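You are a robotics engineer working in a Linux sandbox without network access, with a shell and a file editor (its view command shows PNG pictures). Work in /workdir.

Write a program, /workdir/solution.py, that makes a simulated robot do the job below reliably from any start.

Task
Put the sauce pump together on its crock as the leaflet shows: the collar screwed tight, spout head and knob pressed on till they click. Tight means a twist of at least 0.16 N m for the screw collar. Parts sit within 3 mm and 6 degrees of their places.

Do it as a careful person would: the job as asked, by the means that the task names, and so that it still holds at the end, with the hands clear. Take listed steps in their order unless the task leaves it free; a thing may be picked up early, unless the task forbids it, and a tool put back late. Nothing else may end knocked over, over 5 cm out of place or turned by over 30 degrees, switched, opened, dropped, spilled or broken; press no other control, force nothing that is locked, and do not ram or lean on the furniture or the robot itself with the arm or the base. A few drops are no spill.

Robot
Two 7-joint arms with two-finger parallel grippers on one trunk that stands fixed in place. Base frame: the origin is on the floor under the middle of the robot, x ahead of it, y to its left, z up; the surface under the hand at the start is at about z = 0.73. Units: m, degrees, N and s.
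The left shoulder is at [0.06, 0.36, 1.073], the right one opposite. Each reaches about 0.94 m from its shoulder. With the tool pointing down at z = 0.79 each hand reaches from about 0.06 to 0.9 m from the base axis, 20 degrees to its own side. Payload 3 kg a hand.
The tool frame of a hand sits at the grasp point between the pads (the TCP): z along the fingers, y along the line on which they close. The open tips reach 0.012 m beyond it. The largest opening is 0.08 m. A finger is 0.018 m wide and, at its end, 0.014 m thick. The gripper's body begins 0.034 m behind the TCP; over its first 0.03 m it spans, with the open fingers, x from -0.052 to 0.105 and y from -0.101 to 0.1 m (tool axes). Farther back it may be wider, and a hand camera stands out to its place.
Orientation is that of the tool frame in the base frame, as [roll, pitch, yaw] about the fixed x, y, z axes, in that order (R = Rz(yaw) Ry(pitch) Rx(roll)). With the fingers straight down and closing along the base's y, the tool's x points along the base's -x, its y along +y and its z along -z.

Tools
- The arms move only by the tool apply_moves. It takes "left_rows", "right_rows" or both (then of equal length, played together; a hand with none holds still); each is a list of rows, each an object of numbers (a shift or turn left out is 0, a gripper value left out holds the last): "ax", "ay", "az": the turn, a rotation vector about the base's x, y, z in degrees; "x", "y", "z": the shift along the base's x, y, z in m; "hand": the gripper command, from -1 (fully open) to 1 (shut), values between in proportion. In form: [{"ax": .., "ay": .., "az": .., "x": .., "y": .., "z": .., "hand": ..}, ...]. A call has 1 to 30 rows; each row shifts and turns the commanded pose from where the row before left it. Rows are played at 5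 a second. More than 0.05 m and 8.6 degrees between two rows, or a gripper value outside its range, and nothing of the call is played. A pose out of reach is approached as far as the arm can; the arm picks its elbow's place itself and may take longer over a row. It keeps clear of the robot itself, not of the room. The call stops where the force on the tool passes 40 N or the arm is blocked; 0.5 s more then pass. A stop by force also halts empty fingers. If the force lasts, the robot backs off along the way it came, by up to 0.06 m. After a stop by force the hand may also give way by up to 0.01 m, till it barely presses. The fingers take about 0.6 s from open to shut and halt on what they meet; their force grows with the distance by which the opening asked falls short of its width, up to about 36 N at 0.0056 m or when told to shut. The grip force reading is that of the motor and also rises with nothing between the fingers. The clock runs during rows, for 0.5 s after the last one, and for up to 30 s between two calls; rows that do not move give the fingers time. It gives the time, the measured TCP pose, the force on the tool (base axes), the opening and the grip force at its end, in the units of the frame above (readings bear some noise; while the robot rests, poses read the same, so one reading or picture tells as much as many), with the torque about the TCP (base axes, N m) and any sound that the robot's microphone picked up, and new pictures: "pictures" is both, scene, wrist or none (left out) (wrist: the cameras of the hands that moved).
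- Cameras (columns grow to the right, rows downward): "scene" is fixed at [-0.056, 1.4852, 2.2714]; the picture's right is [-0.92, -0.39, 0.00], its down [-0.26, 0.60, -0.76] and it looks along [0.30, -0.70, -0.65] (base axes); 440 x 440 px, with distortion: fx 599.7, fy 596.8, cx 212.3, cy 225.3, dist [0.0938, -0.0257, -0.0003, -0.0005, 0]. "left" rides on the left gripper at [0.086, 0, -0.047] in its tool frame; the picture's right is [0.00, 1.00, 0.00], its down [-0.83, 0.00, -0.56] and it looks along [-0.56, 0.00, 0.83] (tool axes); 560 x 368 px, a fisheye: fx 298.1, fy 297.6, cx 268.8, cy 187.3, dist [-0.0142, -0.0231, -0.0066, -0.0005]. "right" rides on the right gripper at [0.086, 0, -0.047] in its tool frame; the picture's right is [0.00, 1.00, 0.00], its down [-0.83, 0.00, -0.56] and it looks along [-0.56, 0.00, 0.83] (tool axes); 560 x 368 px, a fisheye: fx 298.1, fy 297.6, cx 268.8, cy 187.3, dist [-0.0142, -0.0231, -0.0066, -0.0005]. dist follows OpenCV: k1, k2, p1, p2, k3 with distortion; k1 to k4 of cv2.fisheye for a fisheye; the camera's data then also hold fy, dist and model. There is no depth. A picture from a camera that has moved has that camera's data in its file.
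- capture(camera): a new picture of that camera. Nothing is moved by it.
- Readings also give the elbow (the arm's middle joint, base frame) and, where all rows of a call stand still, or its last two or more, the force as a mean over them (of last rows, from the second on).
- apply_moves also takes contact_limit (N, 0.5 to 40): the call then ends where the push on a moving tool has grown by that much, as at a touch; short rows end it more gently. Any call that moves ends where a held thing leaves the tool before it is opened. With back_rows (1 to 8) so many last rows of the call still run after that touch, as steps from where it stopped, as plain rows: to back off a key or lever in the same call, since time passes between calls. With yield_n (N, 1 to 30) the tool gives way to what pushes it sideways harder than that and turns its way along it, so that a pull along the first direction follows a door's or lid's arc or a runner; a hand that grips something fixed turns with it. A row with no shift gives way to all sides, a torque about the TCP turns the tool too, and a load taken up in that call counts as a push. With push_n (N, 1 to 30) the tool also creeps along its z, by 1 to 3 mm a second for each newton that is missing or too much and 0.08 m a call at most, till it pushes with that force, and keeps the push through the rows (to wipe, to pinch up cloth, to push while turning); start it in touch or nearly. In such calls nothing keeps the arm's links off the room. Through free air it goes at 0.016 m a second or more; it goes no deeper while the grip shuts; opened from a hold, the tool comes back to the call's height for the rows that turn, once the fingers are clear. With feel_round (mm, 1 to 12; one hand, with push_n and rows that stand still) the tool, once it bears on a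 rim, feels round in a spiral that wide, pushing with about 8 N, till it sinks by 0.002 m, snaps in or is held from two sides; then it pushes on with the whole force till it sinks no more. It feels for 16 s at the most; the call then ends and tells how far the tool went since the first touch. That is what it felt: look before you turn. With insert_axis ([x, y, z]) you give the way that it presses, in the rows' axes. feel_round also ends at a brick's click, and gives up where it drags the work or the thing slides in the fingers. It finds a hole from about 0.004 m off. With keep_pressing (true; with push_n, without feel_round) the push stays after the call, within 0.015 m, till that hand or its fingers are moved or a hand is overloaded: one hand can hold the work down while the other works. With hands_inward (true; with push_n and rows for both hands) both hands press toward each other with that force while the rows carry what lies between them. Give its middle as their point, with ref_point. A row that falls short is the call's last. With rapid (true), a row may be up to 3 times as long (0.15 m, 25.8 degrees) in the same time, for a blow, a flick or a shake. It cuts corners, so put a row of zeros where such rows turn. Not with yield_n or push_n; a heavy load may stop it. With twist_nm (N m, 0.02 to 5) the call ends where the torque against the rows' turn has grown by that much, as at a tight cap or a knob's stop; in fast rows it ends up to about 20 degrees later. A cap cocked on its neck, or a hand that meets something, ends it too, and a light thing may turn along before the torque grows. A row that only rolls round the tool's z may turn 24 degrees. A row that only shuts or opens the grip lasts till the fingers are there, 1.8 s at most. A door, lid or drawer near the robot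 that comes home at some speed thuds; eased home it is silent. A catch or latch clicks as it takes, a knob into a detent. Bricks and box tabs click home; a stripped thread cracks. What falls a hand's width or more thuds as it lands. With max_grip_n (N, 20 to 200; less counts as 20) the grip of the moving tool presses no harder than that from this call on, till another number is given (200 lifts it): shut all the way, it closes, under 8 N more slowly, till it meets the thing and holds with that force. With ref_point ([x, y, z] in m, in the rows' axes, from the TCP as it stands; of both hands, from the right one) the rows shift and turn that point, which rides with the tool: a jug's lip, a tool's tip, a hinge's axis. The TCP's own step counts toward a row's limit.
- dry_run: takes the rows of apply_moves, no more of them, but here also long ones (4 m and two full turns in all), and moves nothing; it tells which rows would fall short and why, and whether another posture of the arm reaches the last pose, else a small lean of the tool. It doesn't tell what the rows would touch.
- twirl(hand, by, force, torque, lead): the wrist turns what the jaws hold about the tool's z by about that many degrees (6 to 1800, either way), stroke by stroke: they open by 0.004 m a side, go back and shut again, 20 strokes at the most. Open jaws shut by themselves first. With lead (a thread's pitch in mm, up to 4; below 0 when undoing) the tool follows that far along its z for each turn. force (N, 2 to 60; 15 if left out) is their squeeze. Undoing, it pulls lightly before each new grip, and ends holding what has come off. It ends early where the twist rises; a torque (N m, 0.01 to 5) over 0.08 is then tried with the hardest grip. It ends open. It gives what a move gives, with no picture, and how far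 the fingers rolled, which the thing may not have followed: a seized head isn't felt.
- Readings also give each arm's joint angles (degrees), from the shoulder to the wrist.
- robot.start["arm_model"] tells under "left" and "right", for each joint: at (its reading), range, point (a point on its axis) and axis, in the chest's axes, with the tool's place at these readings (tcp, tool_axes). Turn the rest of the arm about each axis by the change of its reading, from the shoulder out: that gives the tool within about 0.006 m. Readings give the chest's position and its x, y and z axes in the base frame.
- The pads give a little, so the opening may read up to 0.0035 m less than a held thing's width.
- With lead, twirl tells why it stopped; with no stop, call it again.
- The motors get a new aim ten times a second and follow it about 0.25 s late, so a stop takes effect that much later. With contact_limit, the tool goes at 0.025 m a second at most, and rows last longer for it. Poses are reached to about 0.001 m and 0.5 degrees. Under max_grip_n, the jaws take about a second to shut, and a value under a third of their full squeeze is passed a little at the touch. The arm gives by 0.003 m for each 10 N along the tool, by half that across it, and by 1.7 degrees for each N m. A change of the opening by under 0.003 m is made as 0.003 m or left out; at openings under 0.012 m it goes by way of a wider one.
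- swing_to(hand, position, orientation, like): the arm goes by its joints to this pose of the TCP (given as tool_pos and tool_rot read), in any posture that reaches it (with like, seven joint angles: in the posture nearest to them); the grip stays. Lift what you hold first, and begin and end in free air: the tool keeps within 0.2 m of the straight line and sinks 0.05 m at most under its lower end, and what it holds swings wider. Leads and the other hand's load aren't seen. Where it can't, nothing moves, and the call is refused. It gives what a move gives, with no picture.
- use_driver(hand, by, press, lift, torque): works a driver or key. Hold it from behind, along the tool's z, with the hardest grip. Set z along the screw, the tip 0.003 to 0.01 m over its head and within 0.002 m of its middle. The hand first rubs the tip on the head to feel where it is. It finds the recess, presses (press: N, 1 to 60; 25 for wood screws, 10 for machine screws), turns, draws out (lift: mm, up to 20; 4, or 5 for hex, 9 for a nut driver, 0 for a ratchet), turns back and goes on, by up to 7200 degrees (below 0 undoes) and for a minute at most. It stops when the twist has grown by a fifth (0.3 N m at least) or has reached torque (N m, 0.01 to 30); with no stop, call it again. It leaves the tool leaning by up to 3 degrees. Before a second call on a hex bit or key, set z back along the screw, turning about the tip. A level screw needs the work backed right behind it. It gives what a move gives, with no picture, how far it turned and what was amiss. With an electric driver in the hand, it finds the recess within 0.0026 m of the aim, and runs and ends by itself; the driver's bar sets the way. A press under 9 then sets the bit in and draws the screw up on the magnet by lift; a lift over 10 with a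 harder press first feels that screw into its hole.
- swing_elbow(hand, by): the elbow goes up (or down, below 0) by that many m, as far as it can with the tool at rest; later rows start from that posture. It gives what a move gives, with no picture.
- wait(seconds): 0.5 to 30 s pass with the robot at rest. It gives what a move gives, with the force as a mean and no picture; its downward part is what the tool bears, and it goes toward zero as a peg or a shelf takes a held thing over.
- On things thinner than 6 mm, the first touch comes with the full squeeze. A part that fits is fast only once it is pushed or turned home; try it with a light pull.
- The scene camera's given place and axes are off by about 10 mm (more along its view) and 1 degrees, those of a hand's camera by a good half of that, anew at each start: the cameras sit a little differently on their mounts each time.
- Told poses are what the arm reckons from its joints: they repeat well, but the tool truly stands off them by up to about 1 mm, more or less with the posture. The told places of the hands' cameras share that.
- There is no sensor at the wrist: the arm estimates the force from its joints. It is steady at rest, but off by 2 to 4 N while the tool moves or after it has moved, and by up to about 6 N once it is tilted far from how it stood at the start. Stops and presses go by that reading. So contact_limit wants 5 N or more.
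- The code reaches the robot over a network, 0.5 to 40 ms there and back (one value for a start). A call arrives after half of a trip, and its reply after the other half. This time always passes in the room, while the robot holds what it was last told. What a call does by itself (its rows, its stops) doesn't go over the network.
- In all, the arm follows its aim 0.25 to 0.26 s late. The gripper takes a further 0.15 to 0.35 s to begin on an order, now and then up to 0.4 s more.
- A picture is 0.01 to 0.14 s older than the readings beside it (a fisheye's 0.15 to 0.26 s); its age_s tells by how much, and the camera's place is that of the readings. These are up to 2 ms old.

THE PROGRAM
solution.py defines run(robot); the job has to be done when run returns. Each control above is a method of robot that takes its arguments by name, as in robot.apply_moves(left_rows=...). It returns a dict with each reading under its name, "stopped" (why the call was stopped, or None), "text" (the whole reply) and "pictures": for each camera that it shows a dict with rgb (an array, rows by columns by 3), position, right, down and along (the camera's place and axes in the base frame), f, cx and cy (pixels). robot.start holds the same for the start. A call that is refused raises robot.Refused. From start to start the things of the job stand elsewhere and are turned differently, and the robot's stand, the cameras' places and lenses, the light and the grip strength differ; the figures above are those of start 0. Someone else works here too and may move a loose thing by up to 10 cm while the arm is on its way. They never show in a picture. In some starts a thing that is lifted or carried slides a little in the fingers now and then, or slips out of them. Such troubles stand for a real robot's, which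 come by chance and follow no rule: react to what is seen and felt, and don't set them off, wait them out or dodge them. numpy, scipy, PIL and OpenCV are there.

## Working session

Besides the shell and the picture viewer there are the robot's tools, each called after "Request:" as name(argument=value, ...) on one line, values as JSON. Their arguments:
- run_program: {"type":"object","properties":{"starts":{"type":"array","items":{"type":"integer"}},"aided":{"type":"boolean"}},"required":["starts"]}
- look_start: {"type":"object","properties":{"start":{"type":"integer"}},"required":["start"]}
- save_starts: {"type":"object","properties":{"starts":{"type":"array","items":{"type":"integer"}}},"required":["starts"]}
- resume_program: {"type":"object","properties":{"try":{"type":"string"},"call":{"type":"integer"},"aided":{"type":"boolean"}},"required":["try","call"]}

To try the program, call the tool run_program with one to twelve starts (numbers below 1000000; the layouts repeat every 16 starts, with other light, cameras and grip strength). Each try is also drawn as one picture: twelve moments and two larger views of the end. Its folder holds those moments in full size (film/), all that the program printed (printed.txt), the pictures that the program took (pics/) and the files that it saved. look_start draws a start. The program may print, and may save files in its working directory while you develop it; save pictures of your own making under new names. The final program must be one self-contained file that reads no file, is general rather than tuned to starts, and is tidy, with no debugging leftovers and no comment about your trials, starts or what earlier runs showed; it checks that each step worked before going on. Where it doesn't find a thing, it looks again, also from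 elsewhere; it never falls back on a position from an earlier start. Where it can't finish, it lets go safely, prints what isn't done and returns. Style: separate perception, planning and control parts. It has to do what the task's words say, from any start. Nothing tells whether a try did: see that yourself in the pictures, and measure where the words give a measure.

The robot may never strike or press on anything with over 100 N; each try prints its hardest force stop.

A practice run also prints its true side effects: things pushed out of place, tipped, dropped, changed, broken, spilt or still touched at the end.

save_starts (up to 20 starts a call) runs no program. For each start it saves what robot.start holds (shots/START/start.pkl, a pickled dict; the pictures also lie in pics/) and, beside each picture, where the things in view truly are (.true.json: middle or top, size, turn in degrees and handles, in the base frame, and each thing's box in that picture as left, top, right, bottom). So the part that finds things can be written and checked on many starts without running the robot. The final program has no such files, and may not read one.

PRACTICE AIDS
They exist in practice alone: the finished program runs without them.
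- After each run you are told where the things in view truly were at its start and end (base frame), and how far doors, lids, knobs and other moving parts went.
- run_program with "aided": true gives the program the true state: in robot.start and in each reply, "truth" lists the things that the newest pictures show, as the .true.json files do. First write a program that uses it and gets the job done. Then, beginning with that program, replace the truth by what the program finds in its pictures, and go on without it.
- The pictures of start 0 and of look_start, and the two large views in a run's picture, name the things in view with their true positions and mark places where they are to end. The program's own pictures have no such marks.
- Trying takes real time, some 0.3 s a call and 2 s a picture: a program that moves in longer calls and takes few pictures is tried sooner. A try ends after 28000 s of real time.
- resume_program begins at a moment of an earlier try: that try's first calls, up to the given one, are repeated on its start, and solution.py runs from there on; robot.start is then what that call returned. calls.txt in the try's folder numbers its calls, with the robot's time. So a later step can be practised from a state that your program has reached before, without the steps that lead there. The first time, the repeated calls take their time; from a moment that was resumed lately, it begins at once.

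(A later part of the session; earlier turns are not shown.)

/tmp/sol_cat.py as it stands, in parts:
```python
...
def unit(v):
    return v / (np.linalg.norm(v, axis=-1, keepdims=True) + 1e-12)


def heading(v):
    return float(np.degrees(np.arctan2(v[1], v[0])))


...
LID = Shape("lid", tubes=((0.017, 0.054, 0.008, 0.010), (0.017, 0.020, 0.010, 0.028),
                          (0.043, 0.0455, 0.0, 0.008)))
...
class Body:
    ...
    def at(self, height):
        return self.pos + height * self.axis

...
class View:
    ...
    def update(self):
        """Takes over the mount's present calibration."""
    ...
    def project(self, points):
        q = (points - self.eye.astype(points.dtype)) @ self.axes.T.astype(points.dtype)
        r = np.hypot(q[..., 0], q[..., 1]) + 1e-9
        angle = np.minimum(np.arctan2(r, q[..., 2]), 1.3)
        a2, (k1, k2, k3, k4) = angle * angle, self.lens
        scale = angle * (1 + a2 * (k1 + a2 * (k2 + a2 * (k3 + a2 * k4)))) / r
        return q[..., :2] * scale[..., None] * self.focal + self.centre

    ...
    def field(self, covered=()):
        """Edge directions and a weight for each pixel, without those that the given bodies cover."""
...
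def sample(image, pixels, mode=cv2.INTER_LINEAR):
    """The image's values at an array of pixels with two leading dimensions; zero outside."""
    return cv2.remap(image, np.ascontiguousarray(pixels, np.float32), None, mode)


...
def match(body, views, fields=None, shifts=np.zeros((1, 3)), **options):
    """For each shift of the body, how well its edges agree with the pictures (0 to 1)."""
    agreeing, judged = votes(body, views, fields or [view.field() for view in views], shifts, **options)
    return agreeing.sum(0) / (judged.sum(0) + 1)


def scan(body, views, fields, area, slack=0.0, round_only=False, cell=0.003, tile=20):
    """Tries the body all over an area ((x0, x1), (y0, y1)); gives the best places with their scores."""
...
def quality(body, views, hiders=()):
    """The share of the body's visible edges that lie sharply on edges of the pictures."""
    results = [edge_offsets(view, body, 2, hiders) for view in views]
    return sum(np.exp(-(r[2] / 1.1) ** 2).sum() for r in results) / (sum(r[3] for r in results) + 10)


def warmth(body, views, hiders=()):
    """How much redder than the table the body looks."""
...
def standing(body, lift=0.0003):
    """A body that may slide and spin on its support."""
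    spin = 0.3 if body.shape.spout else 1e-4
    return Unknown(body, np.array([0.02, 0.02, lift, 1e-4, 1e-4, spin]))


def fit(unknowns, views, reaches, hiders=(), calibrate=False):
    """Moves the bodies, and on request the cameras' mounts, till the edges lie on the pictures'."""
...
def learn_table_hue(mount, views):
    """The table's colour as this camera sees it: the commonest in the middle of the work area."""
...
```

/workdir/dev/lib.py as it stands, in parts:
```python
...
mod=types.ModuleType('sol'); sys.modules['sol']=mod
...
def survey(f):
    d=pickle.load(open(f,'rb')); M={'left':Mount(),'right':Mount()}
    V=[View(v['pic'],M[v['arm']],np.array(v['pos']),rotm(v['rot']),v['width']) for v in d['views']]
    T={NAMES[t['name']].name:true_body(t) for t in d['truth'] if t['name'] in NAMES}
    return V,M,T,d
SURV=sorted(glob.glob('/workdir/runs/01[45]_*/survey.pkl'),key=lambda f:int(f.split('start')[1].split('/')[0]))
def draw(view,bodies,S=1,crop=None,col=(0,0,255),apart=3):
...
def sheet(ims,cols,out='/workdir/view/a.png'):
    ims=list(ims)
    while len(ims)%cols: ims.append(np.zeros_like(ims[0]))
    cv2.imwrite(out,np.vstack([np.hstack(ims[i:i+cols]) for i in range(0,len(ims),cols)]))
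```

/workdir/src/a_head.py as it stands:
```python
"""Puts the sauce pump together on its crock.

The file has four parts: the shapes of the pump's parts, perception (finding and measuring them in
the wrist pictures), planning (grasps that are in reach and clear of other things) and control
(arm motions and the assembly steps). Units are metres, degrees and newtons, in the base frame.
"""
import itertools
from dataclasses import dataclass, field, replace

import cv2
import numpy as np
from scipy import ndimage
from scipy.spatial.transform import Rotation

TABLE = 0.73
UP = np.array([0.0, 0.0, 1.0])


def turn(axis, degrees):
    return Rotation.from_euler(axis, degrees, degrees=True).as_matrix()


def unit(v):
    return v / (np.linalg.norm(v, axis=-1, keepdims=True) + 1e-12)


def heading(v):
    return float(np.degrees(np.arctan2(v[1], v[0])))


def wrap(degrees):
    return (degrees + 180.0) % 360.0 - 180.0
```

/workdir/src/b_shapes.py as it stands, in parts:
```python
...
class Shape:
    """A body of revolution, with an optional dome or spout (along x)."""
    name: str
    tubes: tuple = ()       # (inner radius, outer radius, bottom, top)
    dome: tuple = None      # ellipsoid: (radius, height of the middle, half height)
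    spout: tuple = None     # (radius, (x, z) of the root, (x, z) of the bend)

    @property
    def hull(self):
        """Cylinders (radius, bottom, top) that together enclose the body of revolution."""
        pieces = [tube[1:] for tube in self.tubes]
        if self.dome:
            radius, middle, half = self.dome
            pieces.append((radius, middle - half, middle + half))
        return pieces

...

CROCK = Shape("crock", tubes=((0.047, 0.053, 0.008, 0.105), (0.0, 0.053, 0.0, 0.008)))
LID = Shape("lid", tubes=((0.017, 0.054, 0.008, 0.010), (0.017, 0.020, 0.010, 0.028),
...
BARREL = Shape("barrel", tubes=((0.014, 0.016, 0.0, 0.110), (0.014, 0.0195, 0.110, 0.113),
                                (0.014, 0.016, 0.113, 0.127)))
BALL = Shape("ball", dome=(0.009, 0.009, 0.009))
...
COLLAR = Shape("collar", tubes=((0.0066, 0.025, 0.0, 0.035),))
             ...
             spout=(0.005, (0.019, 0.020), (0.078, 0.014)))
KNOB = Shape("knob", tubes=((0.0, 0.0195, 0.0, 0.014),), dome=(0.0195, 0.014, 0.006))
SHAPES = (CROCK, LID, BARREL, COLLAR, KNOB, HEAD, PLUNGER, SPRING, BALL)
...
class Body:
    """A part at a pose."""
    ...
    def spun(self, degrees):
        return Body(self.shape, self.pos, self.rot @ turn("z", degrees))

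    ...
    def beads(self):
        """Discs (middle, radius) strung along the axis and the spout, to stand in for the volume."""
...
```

View /workdir/view/a.png

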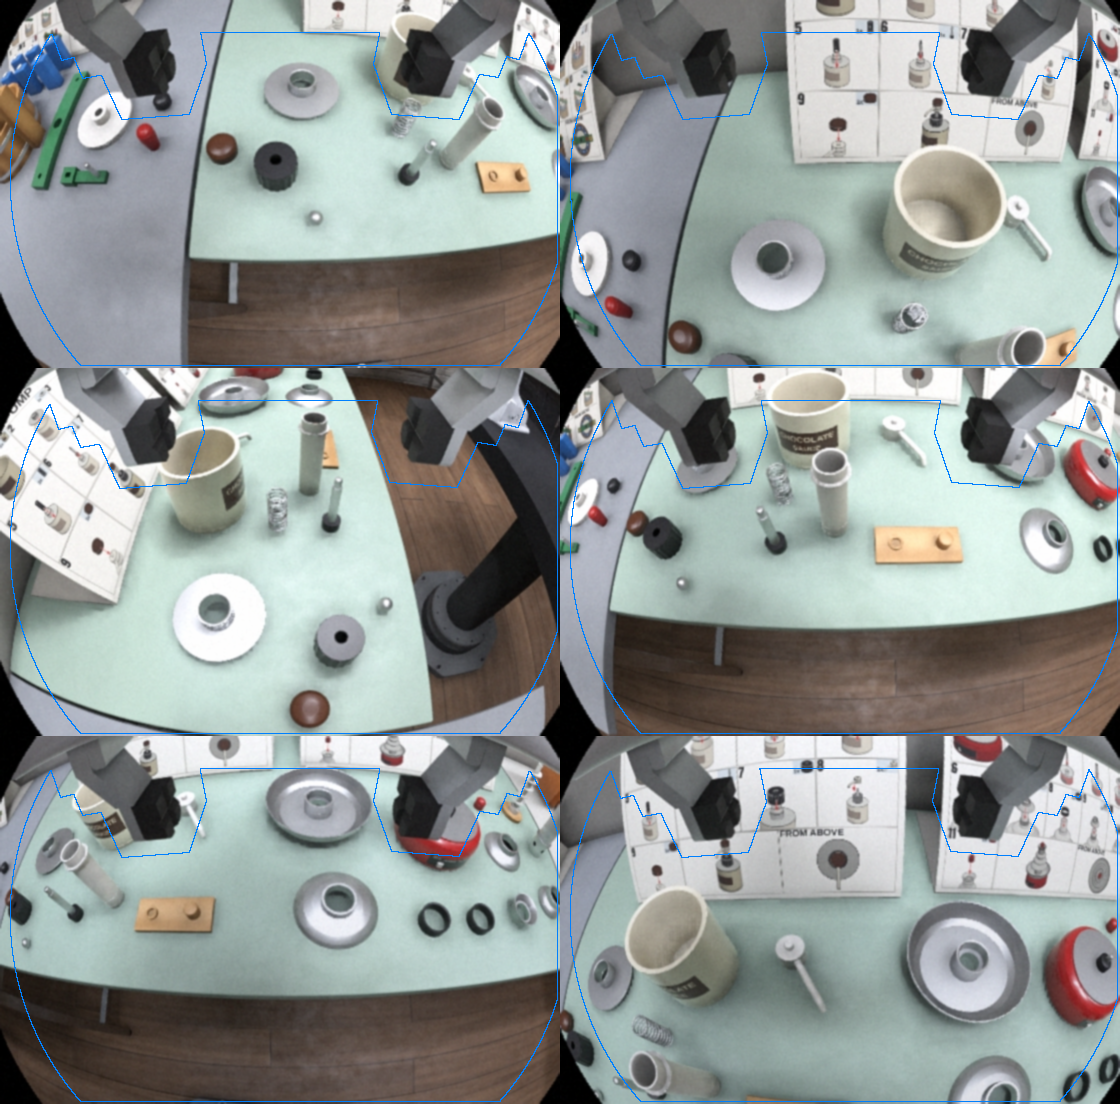

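```bash
cd /workdir; cat dev/e9.py dev/e10.py; cut -c1-170 runs/011_start13/printed.txt | tail -42; python - <<'E'
import json
for s in range(16):
    T={}
    for c in ('left','right','scene'):
        for t in json.load(open(f'shots/{s}/pics/000_{c}.true.json'))['things']: T[t['name']]=t
    print(s,T['sauce crock']['centre'][:2],T['sauce crock']['yaw'],end=' | ')
E
```

```text
def run(robot):
    b=Q(robot); h='left'; N=['screw collar','crock lid','sauce crock']
    def tell(tag):
        b.snap(h); t={t['name']:t for t in b.truth}
        y=[t[n]['yaw'] for n in N]; print('    ',tag,'yaws',y,'rel',(y[0]-y[1]+180)%360-180,t['sauce crock']['centre'],t['screw collar']['foot_top_z']); return y
    C=b.hub('sauce crock') if 'sauce crock' in b.T else [0.598,0.127]
    l0=-20; n=0
    for k in range(5):
        b.go(h,[0.5985,0.127,0.90],yaw=70); b.go(h,z=0.8865,step=0.005); b.rows(h,[{'hand':1}]); b.show(h,'regrip'); tell('')
        f=15
        r=b.rows(h,[{'x':0}]*6,push_n=f,keep_pressing=True); b.show(h,f'push {f}')
        for i in range(12):
            r=b.rows(h,[{'az':-4}]*4,push_n=f,keep_pressing=True); b.show(h,str(b.extra(r))); y=tell(f)
            if abs(y[1]-l0)>3: n+=1
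            if n>=2: return
        b.grip(h,0.065); b.sync(h); b.go(h,z=0.90)
def run(robot):
    b=Q(robot); h='left'; N=['screw collar','crock lid','sauce crock']
    def tell(tag):
        b.snap(h); t={t['name']:t for t in b.truth}
        y=[t[n]['yaw'] for n in N]; print('    ',tag,'yaws',y,'rel',(y[0]-y[1]+180)%360-180,t['sauce crock']['centre'],t['screw collar']['foot_top_z']); return y
    b.grip(h,0.065); b.sync(h); b.go(h,z=0.90)
    b.go(h,[0.5985,0.127,0.90],yaw=70); b.go(h,z=0.8865,step=0.005); b.rows(h,[{'hand':1}]); b.show(h,'regrip'); tell('')
    for f in (10,15,20,25,30):
        r=b.rows(h,[{'x':0}]*6,push_n=f,keep_pressing=True); b.show(h,f'push {f}')
        for i in range(3):
            r=b.rows(h,[{'az':-3}]*4+[{'x':0}]*3,push_n=f,keep_pressing=True); b.show(h,str(b.extra(r))); y=tell(f)
    b.grip(h,0.065); b.sync(h); b.go(h,z=0.96); tell('end')
    print([ (k,v) for k,v in b.truth[0].items()])
    for t in b.truth: print(t)
     15 yaws [-47.0, -88.0, -2.0] rel 41.0 [0.596, 0.127, 0.782] [0.842, 0.877]
[] 342.1 pos [0.598, 0.1277, 0.8835] rot [-179.9, 0.6, 178.6] F [-1.8, -2.4, 15.1] T [0.1, 0.12, 0.27] w 0.0495 43.4 stop None
     15 yaws [-59.0, -100.0, -3.0] rel 41.0 [0.596, 0.127, 0.782] [0.842, 0.877]
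push 20 343.9 pos [0.598, 0.1277, 0.8835] rot [180.0, 0.7, 178.6] F [-4.1, -1.2, 21.3] T [0.12, 0.17, 0.23] w 0.0495 43.5 stop None
[] 345.8 pos [0.5988, 0.1277, 0.8834] rot [-180.0, 0.9, 166.7] F [-1.1, -2.8, 19.3] T [-0.02, -0.09, 0.43] w 0.0495 43.5 stop None
     20 yaws [-70.0, -111.0, -5.0] rel 41.0 [0.596, 0.128, 0.782] [0.842, 0.877]
[] 347.8 pos [0.5991, 0.1277, 0.8835] rot [179.9, 1.2, 154.8] F [-1.0, -3.6, 18.8] T [0.0, -0.05, 0.44] w 0.0495 43.8 stop None
     20 yaws [-81.0, -122.0, -6.0] rel 41.0 [0.596, 0.128, 0.782] [0.842, 0.877]
[] 349.7 pos [0.5982, 0.1281, 0.8834] rot [179.8, 0.9, 142.6] F [-4.8, -2.8, 20.2] T [0.07, -0.03, 0.36] w 0.0493 43.6 stop None
     20 yaws [-92.0, -132.0, -8.0] rel 40.0 [0.596, 0.129, 0.782] [0.842, 0.877]
push 25 351.5 pos [0.5983, 0.1281, 0.8834] rot [179.8, 0.9, 142.5] F [-6.4, -2.0, 24.7] T [0.08, 0.0, 0.31] w 0.0493 43.3 stop None
[] 353.4 pos [0.5991, 0.1272, 0.8835] rot [179.6, 1.2, 130.8] F [-4.4, -1.9, 24.5] T [-0.09, -0.07, 0.27] w 0.0482 38.9 stop None
     25 yaws [-96.0, -136.0, -9.0] rel 40.0 [0.596, 0.13, 0.782] [0.842, 0.877]
[] 355.4 pos [0.5995, 0.1277, 0.8835] rot [179.5, 1.0, 118.6] F [-1.2, -1.7, 25.2] T [0.12, 0.09, 0.34] w 0.0482 38.4 stop None
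     25 yaws [-106.0, -147.0, -11.0] rel 41.0 [0.597, 0.13, 0.782] [0.842, 0.877]
[] 357.4 pos [0.5997, 0.1274, 0.8833] rot [179.3, 0.9, 106.9] F [-3.6, 0.6, 25.9] T [0.0, -0.06, 0.33] w 0.0482 37.8 stop None
     25 yaws [-117.0, -158.0, -14.0] rel 41.0 [0.598, 0.131, 0.782] [0.842, 0.877]
push 30 359.1 pos [0.5997, 0.1274, 0.8833] rot [179.3, 0.9, 106.8] F [-4.9, 1.5, 30.3] T [0.01, -0.01, 0.28] w 0.0482 38.0 stop None
[] 361.1 pos [0.6, 0.127, 0.8833] rot [179.2, 0.8, 94.9] F [-2.3, -1.6, 30.4] T [0.16, 0.06, 0.54] w 0.0484 38.2 stop None
     30 yaws [-129.0, -169.0, -17.0] rel 40.0 [0.599, 0.131, 0.782] [0.842, 0.877]
[] 363.0 pos [0.5998, 0.1274, 0.8833] rot [179.2, 0.5, 82.7] F [-0.9, -2.4, 29.6] T [0.17, 0.17, 0.44] w 0.0484 38.6 stop None
     30 yaws [-140.0, 179.0, -19.0] rel 41.0 [0.599, 0.131, 0.782] [0.842, 0.877]
[] 365.0 pos [0.6001, 0.1278, 0.8833] rot [179.2, 0.5, 71.1] F [-0.9, -1.6, 30.2] T [0.04, 0.14, 0.53] w 0.0484 38.9 stop None
     30 yaws [-152.0, 168.0, -22.0] rel 40.0 [0.6, 0.131, 0.782] [0.842, 0.877]
     end yaws [-152.0, 168.0, -22.0] rel 40.0 [0.6, 0.131, 0.782] [0.842, 0.877]
[('name', 'sauce crock'), ('centre', [0.6, 0.131, 0.782]), ('size', [0.106, 0.106, 0.105]), ('yaw', -22.0), ('tilt', 0), ('foot_top_z', [0.73, 0.835])]
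{'name': 'sauce crock', 'centre': [0.6, 0.131, 0.782], 'size': [0.106, 0.106, 0.105], 'yaw': -22.0, 'tilt': 0, 'foot_top_z': [0.73, 0.835]}
{'name': 'crock lid', 'centre': [0.601, 0.131, 0.842], 'size': [0.108, 0.108, 0.028], 'yaw': 168.0, 'tilt': 0, 'foot_top_z': [0.828, 0.856]}
{'name': 'pump plunger', 'centre': [0.601, 0.13, 0.874], 'size': [0.026, 0.026, 0.088], 'yaw': -85.0, 'tilt': 0, 'foot_top_z': [0.83, 0.918]}
{'name': 'screw collar', 'centre': [0.601, 0.131, 0.859], 'size': [0.051, 0.051, 0.035], 'yaw': -152.0, 'tilt': 0, 'foot_top_z': [0.842, 0.877]}
{'name': 'spout head', 'centre': [0.73, -0.017, 0.747], 'size': [0.034, 0.099, 0.035], 'yaw': 85.0, 'tilt': 0, 'foot_top_z': [0.73, 0.765]}
{'name': 'push knob', 'centre': [0.538, 0.238, 0.74], 'size': [0.04, 0.04, 0.02], 'yaw': 116.0, 'tilt': 0, 'foot_top_z': [0.73, 0.75]}
{'name': 'small parts board', 'centre': [0.55, -0.037, 0.742], 'size': [0.11, 0.048, 0.024], 'yaw': -90.0, 'tilt': 0, 'foot_top_z': [0.73, 0.754]}
{'name': 'tier spacer', 'centre': [0.54, -0.457, 0.738], 'size': [0.044, 0.044, 0.016], 'yaw': -90.0, 'tilt': 0, 'foot_top_z': [0.73, 0.746]}
{'name': 'tier spacer', 'centre': [0.54, -0.377, 0.738], 'size': [0.044, 0.044, 0.016], 'yaw': -90.0, 'tilt': 0, 'foot_top_z': [0.73, 0.746]}
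{'name': 'leaflet', 'centre': [0.949, 0.107, 0.863], 'size': [0.42, 0.193, 0.265], 'yaw': -90.0, 'tilt': 0, 'foot_top_z': [0.73, 0.995]}
{'name': 'crank grip', 'centre': [0.6, 0.475, 0.752], 'size': [0.025, 0.025, 0.045], 'yaw': -90.0, 'tilt': 0, 'foot_top_z': [0.73, 0.775]}
{'name': 'large tier', 'centre': [0.56, -0.247, 0.743], 'size': [0.11, 0.11, 0.027], 'yaw': -90.0, 'tilt': 0, 'foot_top_z': [0.73, 0.757]}
{'name': 'crank nut', 'centre': [0.67, 0.475, 0.741], 'size': [0.028, 0.028, 0.023], 'yaw': -90.0, 'tilt': 0, 'foot_top_z': [0.73, 0.753]}
{'name': 'fountain base', 'centre': [0.69, -0.417, 0.772], 'size': [0.14, 0.14, 0.084], 'yaw': -90.0, 'tilt': 0, 'foot_top_z': [0.73, 0.814]}
{'name': 'medium tier', 'centre': [0.675, -0.567, 0.743], 'size': [0.088, 0.088, 0.027], 'yaw': -90.0, 'tilt': 0, 'foot_top_z': [0.73, 0.757]}
{'name': 'fountain basin', 'centre': [0.73, -0.232, 0.745], 'size': [0.161, 0.161, 0.03], 'yaw': -90.0, 'tilt': 0, 'foot_top_z': [0.73, 0.76]}
0 [0.723, -0.07] -4.0 | 1 [0.696, 0.151] 68.0 | 2 [0.761, 0.058] 141.0 | 3 [0.742, 0.069] 72.0 | 4 [0.771, 0.049] -94.0 | 5 [0.742, -0.022] 8.0 | 6 [0.685, 0.118] -87.0 | 7 [0.621, 0.119] -14.0 | 8 [0.656, -0.032] -140.0 | 9 [0.596, -0.046] 99.0 | 10 [0.552, -0.03] -97.0 | 11 [0.534, 0.07] 82.0 | 12 [0.662, 0.138] -27.0 | 13 [0.598, 0.127] 6.0 | 14 [0.702, 0.1] -93.0 | 15 [0.721, -0.011] -62.0 | 
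```

```bash
cd /workdir; cat dev/e7.py dev/e8.py; cut -c1-170 runs/008_start13/printed.txt | head -24; echo; cut -c1-170 runs/009_start13/printed.txt | head -30
```

```text
def run(robot):
    b=Q(robot); h='left'; N=['screw collar','crock lid','sauce crock']
    done=False
    for k in range(8):
        b.grip(h,0.062); b.sync(h); b.go(h,yaw=60); b.rows(h,[{'hand':1}]); b.show(h,'regrip')
        for i in range(3):
            r=b.rows(h,[{'az':-8,'z':-0.003*8/360}]*8,twist_nm=0.25); print(b.extra(r)); b.show(h); b.tell(h,N,f'collar_t{i}')
            if r['stopped']: done=True; break
        if done: break
    for tw in (0.1,0.2,0.3):
        r=b.rows(h,[{'az':-1}]*15,twist_nm=tw); print(b.extra(r)); b.show(h); b.tell(h,N,f'collar_t{i}')
    b.grip(h,0.07); b.show(h); b.sync(h); b.go(h,z=0.95); b.tell(h,N,'collar_done')
def run(robot):
    b=Q(robot); h='left'; N=['screw collar','crock lid','sauce crock']
    def tell(tag):
        b.snap(h); t={t['name']:t for t in b.truth}
        y=[t[n]['yaw'] for n in N]; print('    ',tag,'yaws',y,'rel',(y[0]-y[1]+180)%360-180,t['sauce crock']['centre'],t['screw collar']['foot_top_z'])
    b.go(h,yaw=70); b.go(h,z=0.8885); b.rows(h,[{'hand':1}]); b.show(h,'regrip'); tell('')
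    for f in (5,10,15,20,25,30):
        r=b.rows(h,[{'x':0}]*8,push_n=f,keep_pressing=True); print(b.extra(r)); b.show(h,f'push {f}')
        for i in range(3):
            r=b.rows(h,[{'az':-1}]*6,push_n=f,keep_pressing=True); print(b.extra(r)); b.show(h); tell(f)
    b.rows(h,[{'z':0.002}]*3); b.show(h); tell('up')
    b.grip(h,0.07); b.show(h); b.sync(h); b.go(h,z=0.95); b.show(h); tell('end')
regrip 147.4 pos [0.5978, 0.1275, 0.8854] rot [-179.9, 0.0, -119.8] F [-2.4, -2.8, 0.2] T [0.21, -0.18, 0.01] w 0.0495 44.2 stop None
[]
 150.3 pos [0.5973, 0.1269, 0.8848] rot [-179.9, 0.0, 176.0] F [-1.4, 0.0, 2.6] T [0.03, -0.12, 0.01] w 0.0495 44.2 stop None
    TRUE sauce crock [0.598, 0.127, 0.782] 6.0 0 [0.73, 0.835]
    TRUE crock lid [0.597, 0.127, 0.842] 52.0 0 [0.828, 0.856]
    TRUE screw collar [0.597, 0.127, 0.867] -130.0 0 [0.849, 0.884]
[]
 152.9 pos [0.5973, 0.1271, 0.8843] rot [-179.9, 0.0, 112.0] F [-2.1, -0.9, 1.9] T [-0.06, -0.02, 0.03] w 0.0495 44.5 stop None
    TRUE sauce crock [0.598, 0.127, 0.782] 6.0 0 [0.73, 0.835]
    TRUE crock lid [0.597, 0.128, 0.842] 51.0 0 [0.828, 0.856]
    TRUE screw collar [0.597, 0.128, 0.866] 166.0 0 [0.849, 0.884]
[]
 155.1 pos [0.5969, 0.1275, 0.8838] rot [-179.9, 0.0, 47.8] F [-2.6, -1.2, 3.6] T [0.0, -0.09, -0.11] w 0.0495 43.9 stop None
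    TRUE sauce crock [0.598, 0.127, 0.782] 6.0 0 [0.73, 0.835]
    TRUE crock lid [0.598, 0.128, 0.842] 51.0 0 [0.828, 0.856]
    TRUE screw collar [0.598, 0.128, 0.866] 102.0 0 [0.848, 0.883]
regrip 163.2 pos [0.5975, 0.1275, 0.8837] rot [-179.9, 0.1, -119.5] F [-0.8, -1.6, 3.2] T [0.06, -0.16, -0.07] w 0.0491 44.2 stop None
[]
 166.2 pos [0.5977, 0.1275, 0.8834] rot [180.0, 0.3, 176.4] F [-1.4, -1.2, 4.4] T [0.23, -0.03, 0.07] w 0.0488 43.8 stop None
    TRUE sauce crock [0.598, 0.127, 0.782] 6.0 0 [0.73, 0.835]
    TRUE crock lid [0.598, 0.128, 0.842] 38.0 0 [0.828, 0.856]
    TRUE screw collar [0.598, 0.128, 0.865] 38.0 0 [0.848, 0.883]
[]
 169.2 pos [0.5979, 0.1268, 0.8834] rot [179.9, 0.2, 112.2] F [-2.0, -3.3, 5.8] T [0.3, -0.13, -0.04] w 0.0486 42.3 stop None

regrip 192.5 pos [0.5976, 0.1275, 0.8894] rot [-179.9, 0.4, -110.3] F [-1.6, -1.5, 1.2] T [0.16, -0.05, 0.0] w 0.0495 44.4 stop None
      yaws [-76.0, -20.0, 5.0] rel -56.0 [0.598, 0.127, 0.782] [0.847, 0.882]
[]
push 5 194.7 pos [0.5976, 0.1275, 0.8894] rot [-179.9, 0.4, -110.3] F [-2.9, -0.7, 5.7] T [0.19, 0.0, -0.01] w 0.0495 43.4 stop None
[]
 196.4 pos [0.5977, 0.1275, 0.8893] rot [-179.9, 0.4, -116.1] F [-3.3, -0.7, 3.9] T [0.17, -0.21, -0.02] w 0.0495 43.9 stop None
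     5 yaws [-82.0, -20.0, 5.0] rel -62.0 [0.598, 0.127, 0.782] [0.847, 0.882]
[]
 198.2 pos [0.5977, 0.1274, 0.8893] rot [-179.9, 0.4, -122.1] F [-2.3, -1.2, 4.1] T [0.22, -0.25, 0.02] w 0.0495 43.8 stop None
     5 yaws [-88.0, -20.0, 5.0] rel -68.0 [0.598, 0.127, 0.782] [0.847, 0.882]
[]
 199.9 pos [0.5977, 0.1274, 0.8892] rot [-179.9, 0.4, -128.0] F [-3.6, -0.1, 3.7] T [0.14, -0.16, -0.02] w 0.0495 43.5 stop None
     5 yaws [-94.0, -20.0, 5.0] rel -74.0 [0.598, 0.127, 0.782] [0.847, 0.882]
[]
push 10 202.1 pos [0.5978, 0.1274, 0.8892] rot [180.0, 0.4, -128.0] F [-5.7, 1.0, 9.8] T [0.16, -0.1, -0.02] w 0.0495 44.0 stop None
[]
 203.8 pos [0.5978, 0.1273, 0.8892] rot [180.0, 0.5, -134.3] F [-5.2, 0.4, 10.4] T [0.1, -0.14, 0.01] w 0.0495 44.0 stop None
     10 yaws [-100.0, -20.0, 5.0] rel -80.0 [0.598, 0.127, 0.782] [0.847, 0.882]
[]
 205.6 pos [0.5979, 0.1272, 0.8891] rot [-180.0, 0.5, -140.1] F [-4.5, -0.1, 8.9] T [0.06, 0.0, 0.05] w 0.0495 43.8 stop None
     10 yaws [-106.0, -20.0, 5.0] rel -86.0 [0.598, 0.127, 0.782] [0.847, 0.882]
[]
 207.4 pos [0.5979, 0.1272, 0.8891] rot [-179.9, 0.7, -146.3] F [-1.6, -2.2, 8.9] T [0.12, -0.03, 0.06] w 0.0495 44.6 stop None
     10 yaws [-112.0, -20.0, 5.0] rel -92.0 [0.598, 0.127, 0.782] [0.847, 0.882]
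[]
push 15 209.6 pos [0.598, 0.1271, 0.889] rot [-180.0, 0.7, -146.3] F [-5.6, 0.7, 15.8] T [0.16, 0.02, 0.04] w 0.0495 43.6 stop None
[]
 211.3 pos [0.598, 0.1271, 0.889] rot [-179.9, 0.6, -152.2] F [-5.4, -0.8, 16.4] T [0.18, -0.17, 0.09] w 0.0495 44.0 stop None
     15 yaws [-118.0, -20.0, 5.0] rel -98.0 [0.598, 0.127, 0.782] [0.847, 0.882]
[]
```

```bash
cd /workdir; python - <<'E'
import re
s=open('src/b_shapes.py').read()
s=s.replace('''    spout: tuple = None     # (radius, (x, z) of the root, (x, z) of the bend)
''','''    spout: tuple = None     # (radius, (x, z) of the root, (x, z) of the bend)
    tint: tuple = (-0.08, 0.14)     # range of how much redder than the table it looks
''')
s=s.replace('(0.0, 0.053, 0.0, 0.008)))','(0.0, 0.053, 0.0, 0.008)), tint=(0.08, 0.35))')
s=s.replace('dome=(0.0195, 0.014, 0.006))','dome=(0.0195, 0.014, 0.006), tint=(0.15, 0.80))')
s=s.replace('(0.014, 0.016, 0.113, 0.127)))','(0.014, 0.016, 0.113, 0.127)), tint=(-0.04, 0.20))')
open('src/b_shapes.py','w').write(s)
E
cat > src/d_find.py <<'E'


WORK_AREA = ((0.42, 0.94), (-0.44, 0.44))


def likeness(body, views, others=()):
    """How much the pictures look like this body at this pose: about 0.3 where it isn't, 0.7 where it is."""
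    low, high = body.shape.tint
    tint = warmth(body, views, others)
    off_colour = max(low - tint, tint - high, 0.0)
    return (match(body, views, hiders=others)[0] + quality(body, views, others)) / 2 - 1.5 * off_colour


def gap(points, body):
    """How far each point is from the body, which counts as solid from its top down to the table."""
    middles, radii, normals = (np.array(column) for column in zip(*body.beads()))
    lean = np.sqrt(np.maximum(1 - normals[:, 2] ** 2, 0.0))
    aside = np.linalg.norm(points[:, None, :2] - middles[:, :2], axis=2) - radii
    above = points[:, None, 2] - middles[:, 2] - radii * lean
    outside = np.hypot(np.maximum(aside, 0.0), np.maximum(above, 0.0))
    return (outside + np.minimum(np.maximum(aside, above), 0.0)).min(1)


def overlaps(body, others):
    middles = np.array([middle for middle, _, _ in body.beads()])
    return any(gap(middles, other).min() < 0.005 for other in others)


def find_standing(shape, views, others, area=WORK_AREA):
    """The likeliest place of a part that stands on the table, with its likeness."""
    fields = [view.field(others) for view in views]
    found = [(0.0, None)]
    for _, body in scan(Body(shape, TABLE * UP), views, fields, area, round_only=True):
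        if shape.spout:
            body = max((body.spun(a) for a in range(0, 360, 5)),
                       key=lambda spun: match(spun, views, fields, pixels_apart=6)[0])
        fit([standing(body)], views, (3, 2, 1.5), others)
        if not overlaps(body, others):
            found.append((likeness(body, views, others), body))
    trace("cands", shape.name, [round(float(s), 2) for s, _ in sorted(found, key=lambda f: -f[0])[:3]])  # DEV
    return max(found, key=lambda candidate: candidate[0])


def calibrate(views, bodies, reaches):
    """Fits the cameras' mounts together with bodies that stand on the table."""
    fit([standing(body) for body in bodies], views, reaches, calibrate=True)


def first_calibration(views):
    """Finds the two most distinct parts with the cameras as told, and corrects the mounts by them."""
    landmarks = []
    for shape in (CROCK, COLLAR):
        fields = [view.field(landmarks) for view in views]
        landmarks.append(scan(Body(shape, TABLE * UP), views, fields, WORK_AREA, slack=0.009)[0][1])
    calibrate(views, landmarks, (12, 10, 8, 6, 4, 3, 2))
    for mount in {id(view.mount): view.mount for view in views}.values():
        mount.spread = np.array([0.001] * 3 + [0.004] * 3)
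        learn_table_hue(mount, views)
    for view in views:
        view.update()
E
cat >> src/a_head.py <<'E'


def trace(*a):  # DEV
    print(*a, flush=True)  # DEV
E
cd dev; cat > t9.py <<'E'
from lib import *
mod.trace=lambda *a: print(a[1][:4],*a[2][:2],end=' | ')
for f in SURV[int(sys.argv[1])::2]:
    V,M,T,d=survey(f); t0=time.time(); print(f.split('/')[-2][4:],end=' ')
    first_calibration(V); B={}
    for s in SHAPES:
        sc,b=find_standing(s,V,list(B.values())); B[s.name]=b
    calibrate(V,B.values(),(3,2,1.5,1.5))
    print('err',[round(float(np.linalg.norm(B[n].pos-T[n].pos))*1e3,1) for n in B],round(time.time()-t0),flush=True)
    pickle.dump(({k:m.__dict__ for k,m in M.items()},{n:(b.pos,b.rot) for n,b in B.items()}),open(f.replace('survey.pkl','stock.pkl'),'wb'))
E
export OMP_NUM_THREADS=1; (python t9.py 0 > /tmp/o0 2>&1 & python t9.py 1 > /tmp/o1 2>&1; wait); cat /tmp/o0 /tmp/o1
```

```text
start0 croc 0.72 0.21 | lid 0.73 0.58 | barr 0.65 0.25 | coll 0.73 0.36 | knob 0.8 0.36 | spou 0.6 0.35 | plun 0.64 0.28 | spri 0.58 0.0 | ball 0.56 0.49 | err [0.6, 1.5, 0.9, 1.2, 0.8, 0.7, 1.1, 0.6, 0.4] 44
start2 croc 0.76 0.14 | lid 0.73 0.55 | barr 0.53 0.27 | coll 0.72 0.32 | knob 0.77 0.31 | spou 0.58 0.31 | plun 0.52 0.29 | spri 0.56 0.26 | ball 0.62 0.4 | err [0.8, 1.6, 0.4, 1.0, 0.8, 0.7, 0.7, 0.7, 0.8] 46
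start4 croc 0.76 0.12 | lid 0.75 0.55 | barr 0.64 0.2 | coll 0.73 0.31 | knob 0.83 0.48 | spou 0.59 0.32 | plun 0.65 0.27 | spri 0.56 0.23 | ball 0.66 0.45 | err [1.1, 1.9, 1.0, 1.2, 1.7, 0.3, 1.0, 0.6, 1.5] 45
start6 croc 0.79 0.17 | lid 0.76 0.57 | barr 0.62 0.22 | coll 0.76 0.38 | knob 0.83 0.49 | spou 0.62 0.32 | plun 0.61 0.0 | spri 0.54 0.25 | ball 0.65 0.04 | err [1.0, 1.2, 1.0, 0.8, 0.6, 1.0, 1.3, 0.8, 0.5] 44
start8 croc 0.75 0.17 | lid 0.66 0.59 | barr 0.55 0.31 | coll 0.62 0.37 | knob 0.66 0.29 | spou 0.59 0.27 | plun 0.48 0.27 | spri 0.47 0.27 | ball 0.61 0.0 | err [0.6, 2.4, 1.3, 1.1, 1.1, 0.9, 0.8, 1.0, 0.1] 45
start10 croc 0.78 0.17 | lid 0.76 0.58 | barr 0.63 0.31 | coll 0.76 0.37 | knob 0.82 0.28 | spou 0.62 0.3 | plun 0.58 0.3 | spri 0.49 0.3 | ball 0.63 0.41 | err [0.6, 0.9, 1.5, 0.3, 1.1, 0.5, 0.8, 1.1, 0.9] 42
start12 croc 0.79 0.18 | lid 0.78 0.57 | barr 0.61 0.0 | coll 0.74 0.38 | knob 0.82 0.48 | spou 0.6 0.29 | plun 0.62 0.0 | spri 0.58 0.26 | ball 0.61 0.0 | err [0.8, 0.9, 1.1, 1.3, 0.5, 0.7, 1.0, 0.6, 1.0] 40
start15 croc 0.8 0.19 | lid 0.77 0.59 | barr 0.59 0.29 | coll 0.74 0.35 | knob 0.81 0.3 | spou 0.6 0.33 | plun 0.6 0.32 | spri 0.56 0.32 | ball 0.65 0.49 | err [0.6, 0.8, 0.8, 0.5, 0.5, 0.5, 0.8, 0.6, 0.2] 41
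start1 croc 0.78 0.14 | lid 0.77 0.57 | barr 0.61 0.2 | coll 0.73 0.31 | knob 0.82 0.46 | spou 0.56 0.29 | plun 0.62 0.32 | spri 0.49 0.26 | ball 0.59 0.46 | err [1.3, 1.4, 1.0, 1.2, 1.0, 1.2, 1.0, 0.8, 0.6] 45
start3 croc 0.78 0.15 | lid 0.75 0.6 | barr 0.64 0.33 | coll 0.76 0.37 | knob 0.82 0.3 | spou 0.58 0.0 | plun 0.69 0.32 | spri 0.57 0.3 | ball 0.66 0.5 | err [0.7, 0.9, 1.2, 0.5, 0.1, 1.3, 0.9, 0.7, 1.4] 47
start5 croc 0.8 0.19 | lid 0.77 0.62 | barr 0.64 0.31 | coll 0.78 0.37 | knob 0.79 0.32 | spou 0.63 0.31 | plun 0.63 0.31 | spri 0.55 0.31 | ball 0.61 0.51 | err [1.4, 1.8, 1.0, 0.1, 0.6, 1.4, 1.7, 0.3, 0.7] 46
start7 croc 0.8 0.22 | lid 0.64 0.61 | barr 0.61 0.25 | coll 0.74 0.39 | knob 0.83 0.41 | spou 0.66 0.31 | plun 0.62 0.3 | spri 0.61 0.25 | ball 0.59 0.44 | err [0.3, 1.1, 0.8, 0.5, 0.4, 0.4, 0.8, 0.5, 0.8] 44
start9 croc 0.79 0.18 | lid 0.77 0.64 | barr 0.6 0.32 | coll 0.74 0.35 | knob 0.78 0.28 | spou 0.63 0.31 | plun 0.6 0.3 | spri 0.52 0.28 | ball 0.63 0.54 | err [0.7, 1.0, 0.8, 0.9, 0.7, 0.5, 1.1, 1.0, 1.2] 46
start11 croc 0.77 0.17 | lid 0.74 0.62 | barr 0.59 0.3 | coll 0.75 0.37 | knob 0.81 0.31 | spou 0.59 0.31 | plun 0.58 0.32 | spri 0.57 0.32 | ball 0.68 0.51 | err [0.5, 1.7, 0.5, 0.7, 0.5, 1.3, 1.0, 1.0, 0.3] 43
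start14 croc 0.8 0.2 | lid 0.76 0.55 | barr 0.64 0.24 | coll 0.77 0.35 | knob 0.83 0.48 | spou 0.64 0.33 | plun 0.64 0.0 | spri 0.58 0.25 | ball 0.62 0.0 | err [1.1, 0.9, 1.1, 0.6, 1.2, 1.5, 0.6, 0.8, 0.9] 41
```

```bash
cd /workdir/dev; cat >> lib.py <<'E'
BYNAME={s.name:s for s in SHAPES}
def stock(f):
    V,M,T,d=survey(f); m,b=pickle.load(open(f.replace('survey.pkl','stock.pkl'),'rb'))
    for k in M: M[k].__dict__.update(m[k])
    for v in V: v.update()
    return V,M,T,{n:Body(BYNAME[n],*x) for n,x in b.items()},d
def zoom(v,b,bodies,S=4,half=40):
    c=v.project(b.at(b.shape.height/2)); return draw(v,bodies,S,(int(c[0])-half,int(c[1])-half,int(c[0])+half,int(c[1])+half))
def inview(v,b):
    c=v.project(b.at(b.shape.height/2)); return 30<c[0]<530 and 20<c[1]<320 and v.usable[int(c[1]),int(c[0])]
E
cat > t10.py <<'E'
from lib import *
ims=[]
for k in (7,8):
    V,M,T,B,d=stock(SURV[k]); b=B['lid']
    t=[t for t in d['truth'] if t['name']=='large tier'][0]; c=Body(LID,np.r_[t['centre'][:2],TABLE]); fit([standing(c)],V,(3,2,1.5))
    for x in (b,c):
        vs=sorted([v for v in V if inview(v,x)],key=lambda v:np.linalg.norm(v.eye-x.pos))[:4]
        r=[zoom(v,x,[x],2,70) for v in vs]; ims+=r+[np.zeros_like(r[0])]*(4-len(r))
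sheet(ims,4)
E
python t10.py
```

```text
(no output)
```

View /workdir/view/a.png

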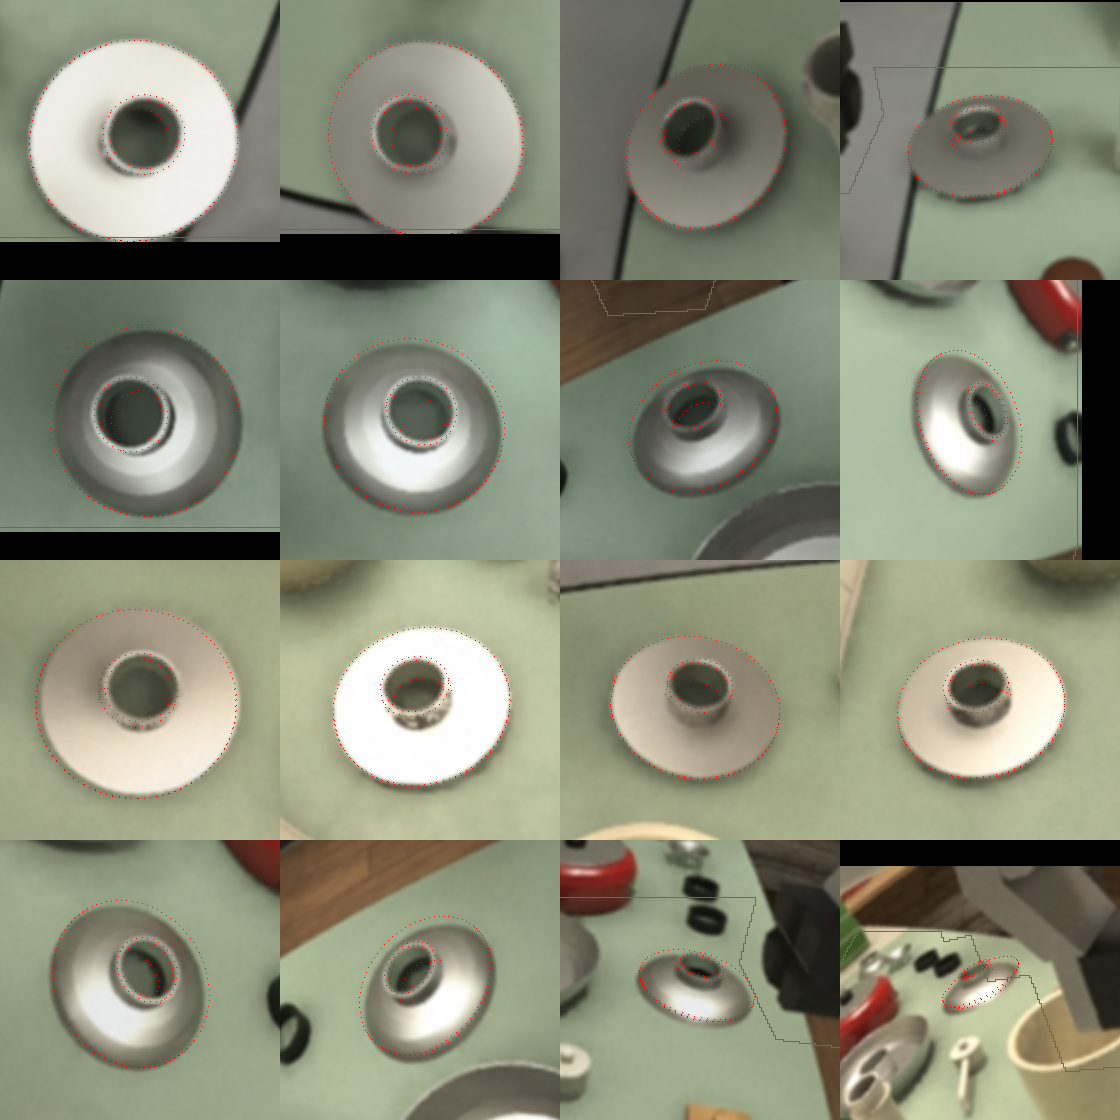

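```bash
cd /workdir/dev; cat > t11.py <<'E'
from lib import *
ims=[]
for k in (0,4,6,8,10,14):
    V,M,T,B,d=stock(SURV[k]); c=B['crock']; a0=heading(T['crock'].rot[:,0])
    A=np.radians(a0+np.arange(-70,70,0.5)); Z=np.arange(0.105,0,-0.0005)
    P=c.pos+np.stack(np.broadcast_arrays(0.053*np.cos(A)[None],0.053*np.sin(A)[None],Z[:,None]),-1)
    n=np.array([np.cos(np.radians(a0)),np.sin(np.radians(a0)),0])
    vs=sorted([v for v in V if inview(v,c)],key=lambda v:-unit(v.eye-c.pos)@n)[:2]
    for v in vs:
        im=np.clip(sample(v.rgb,v.project(P)),0,255).astype('u1')[...,::-1].copy(); im[::10,140]=(0,0,255); im[::20,::20]=(255,0,0); ims.append(im)
sheet(ims,4)
E
python t11.py
```

```text
(no output)
```

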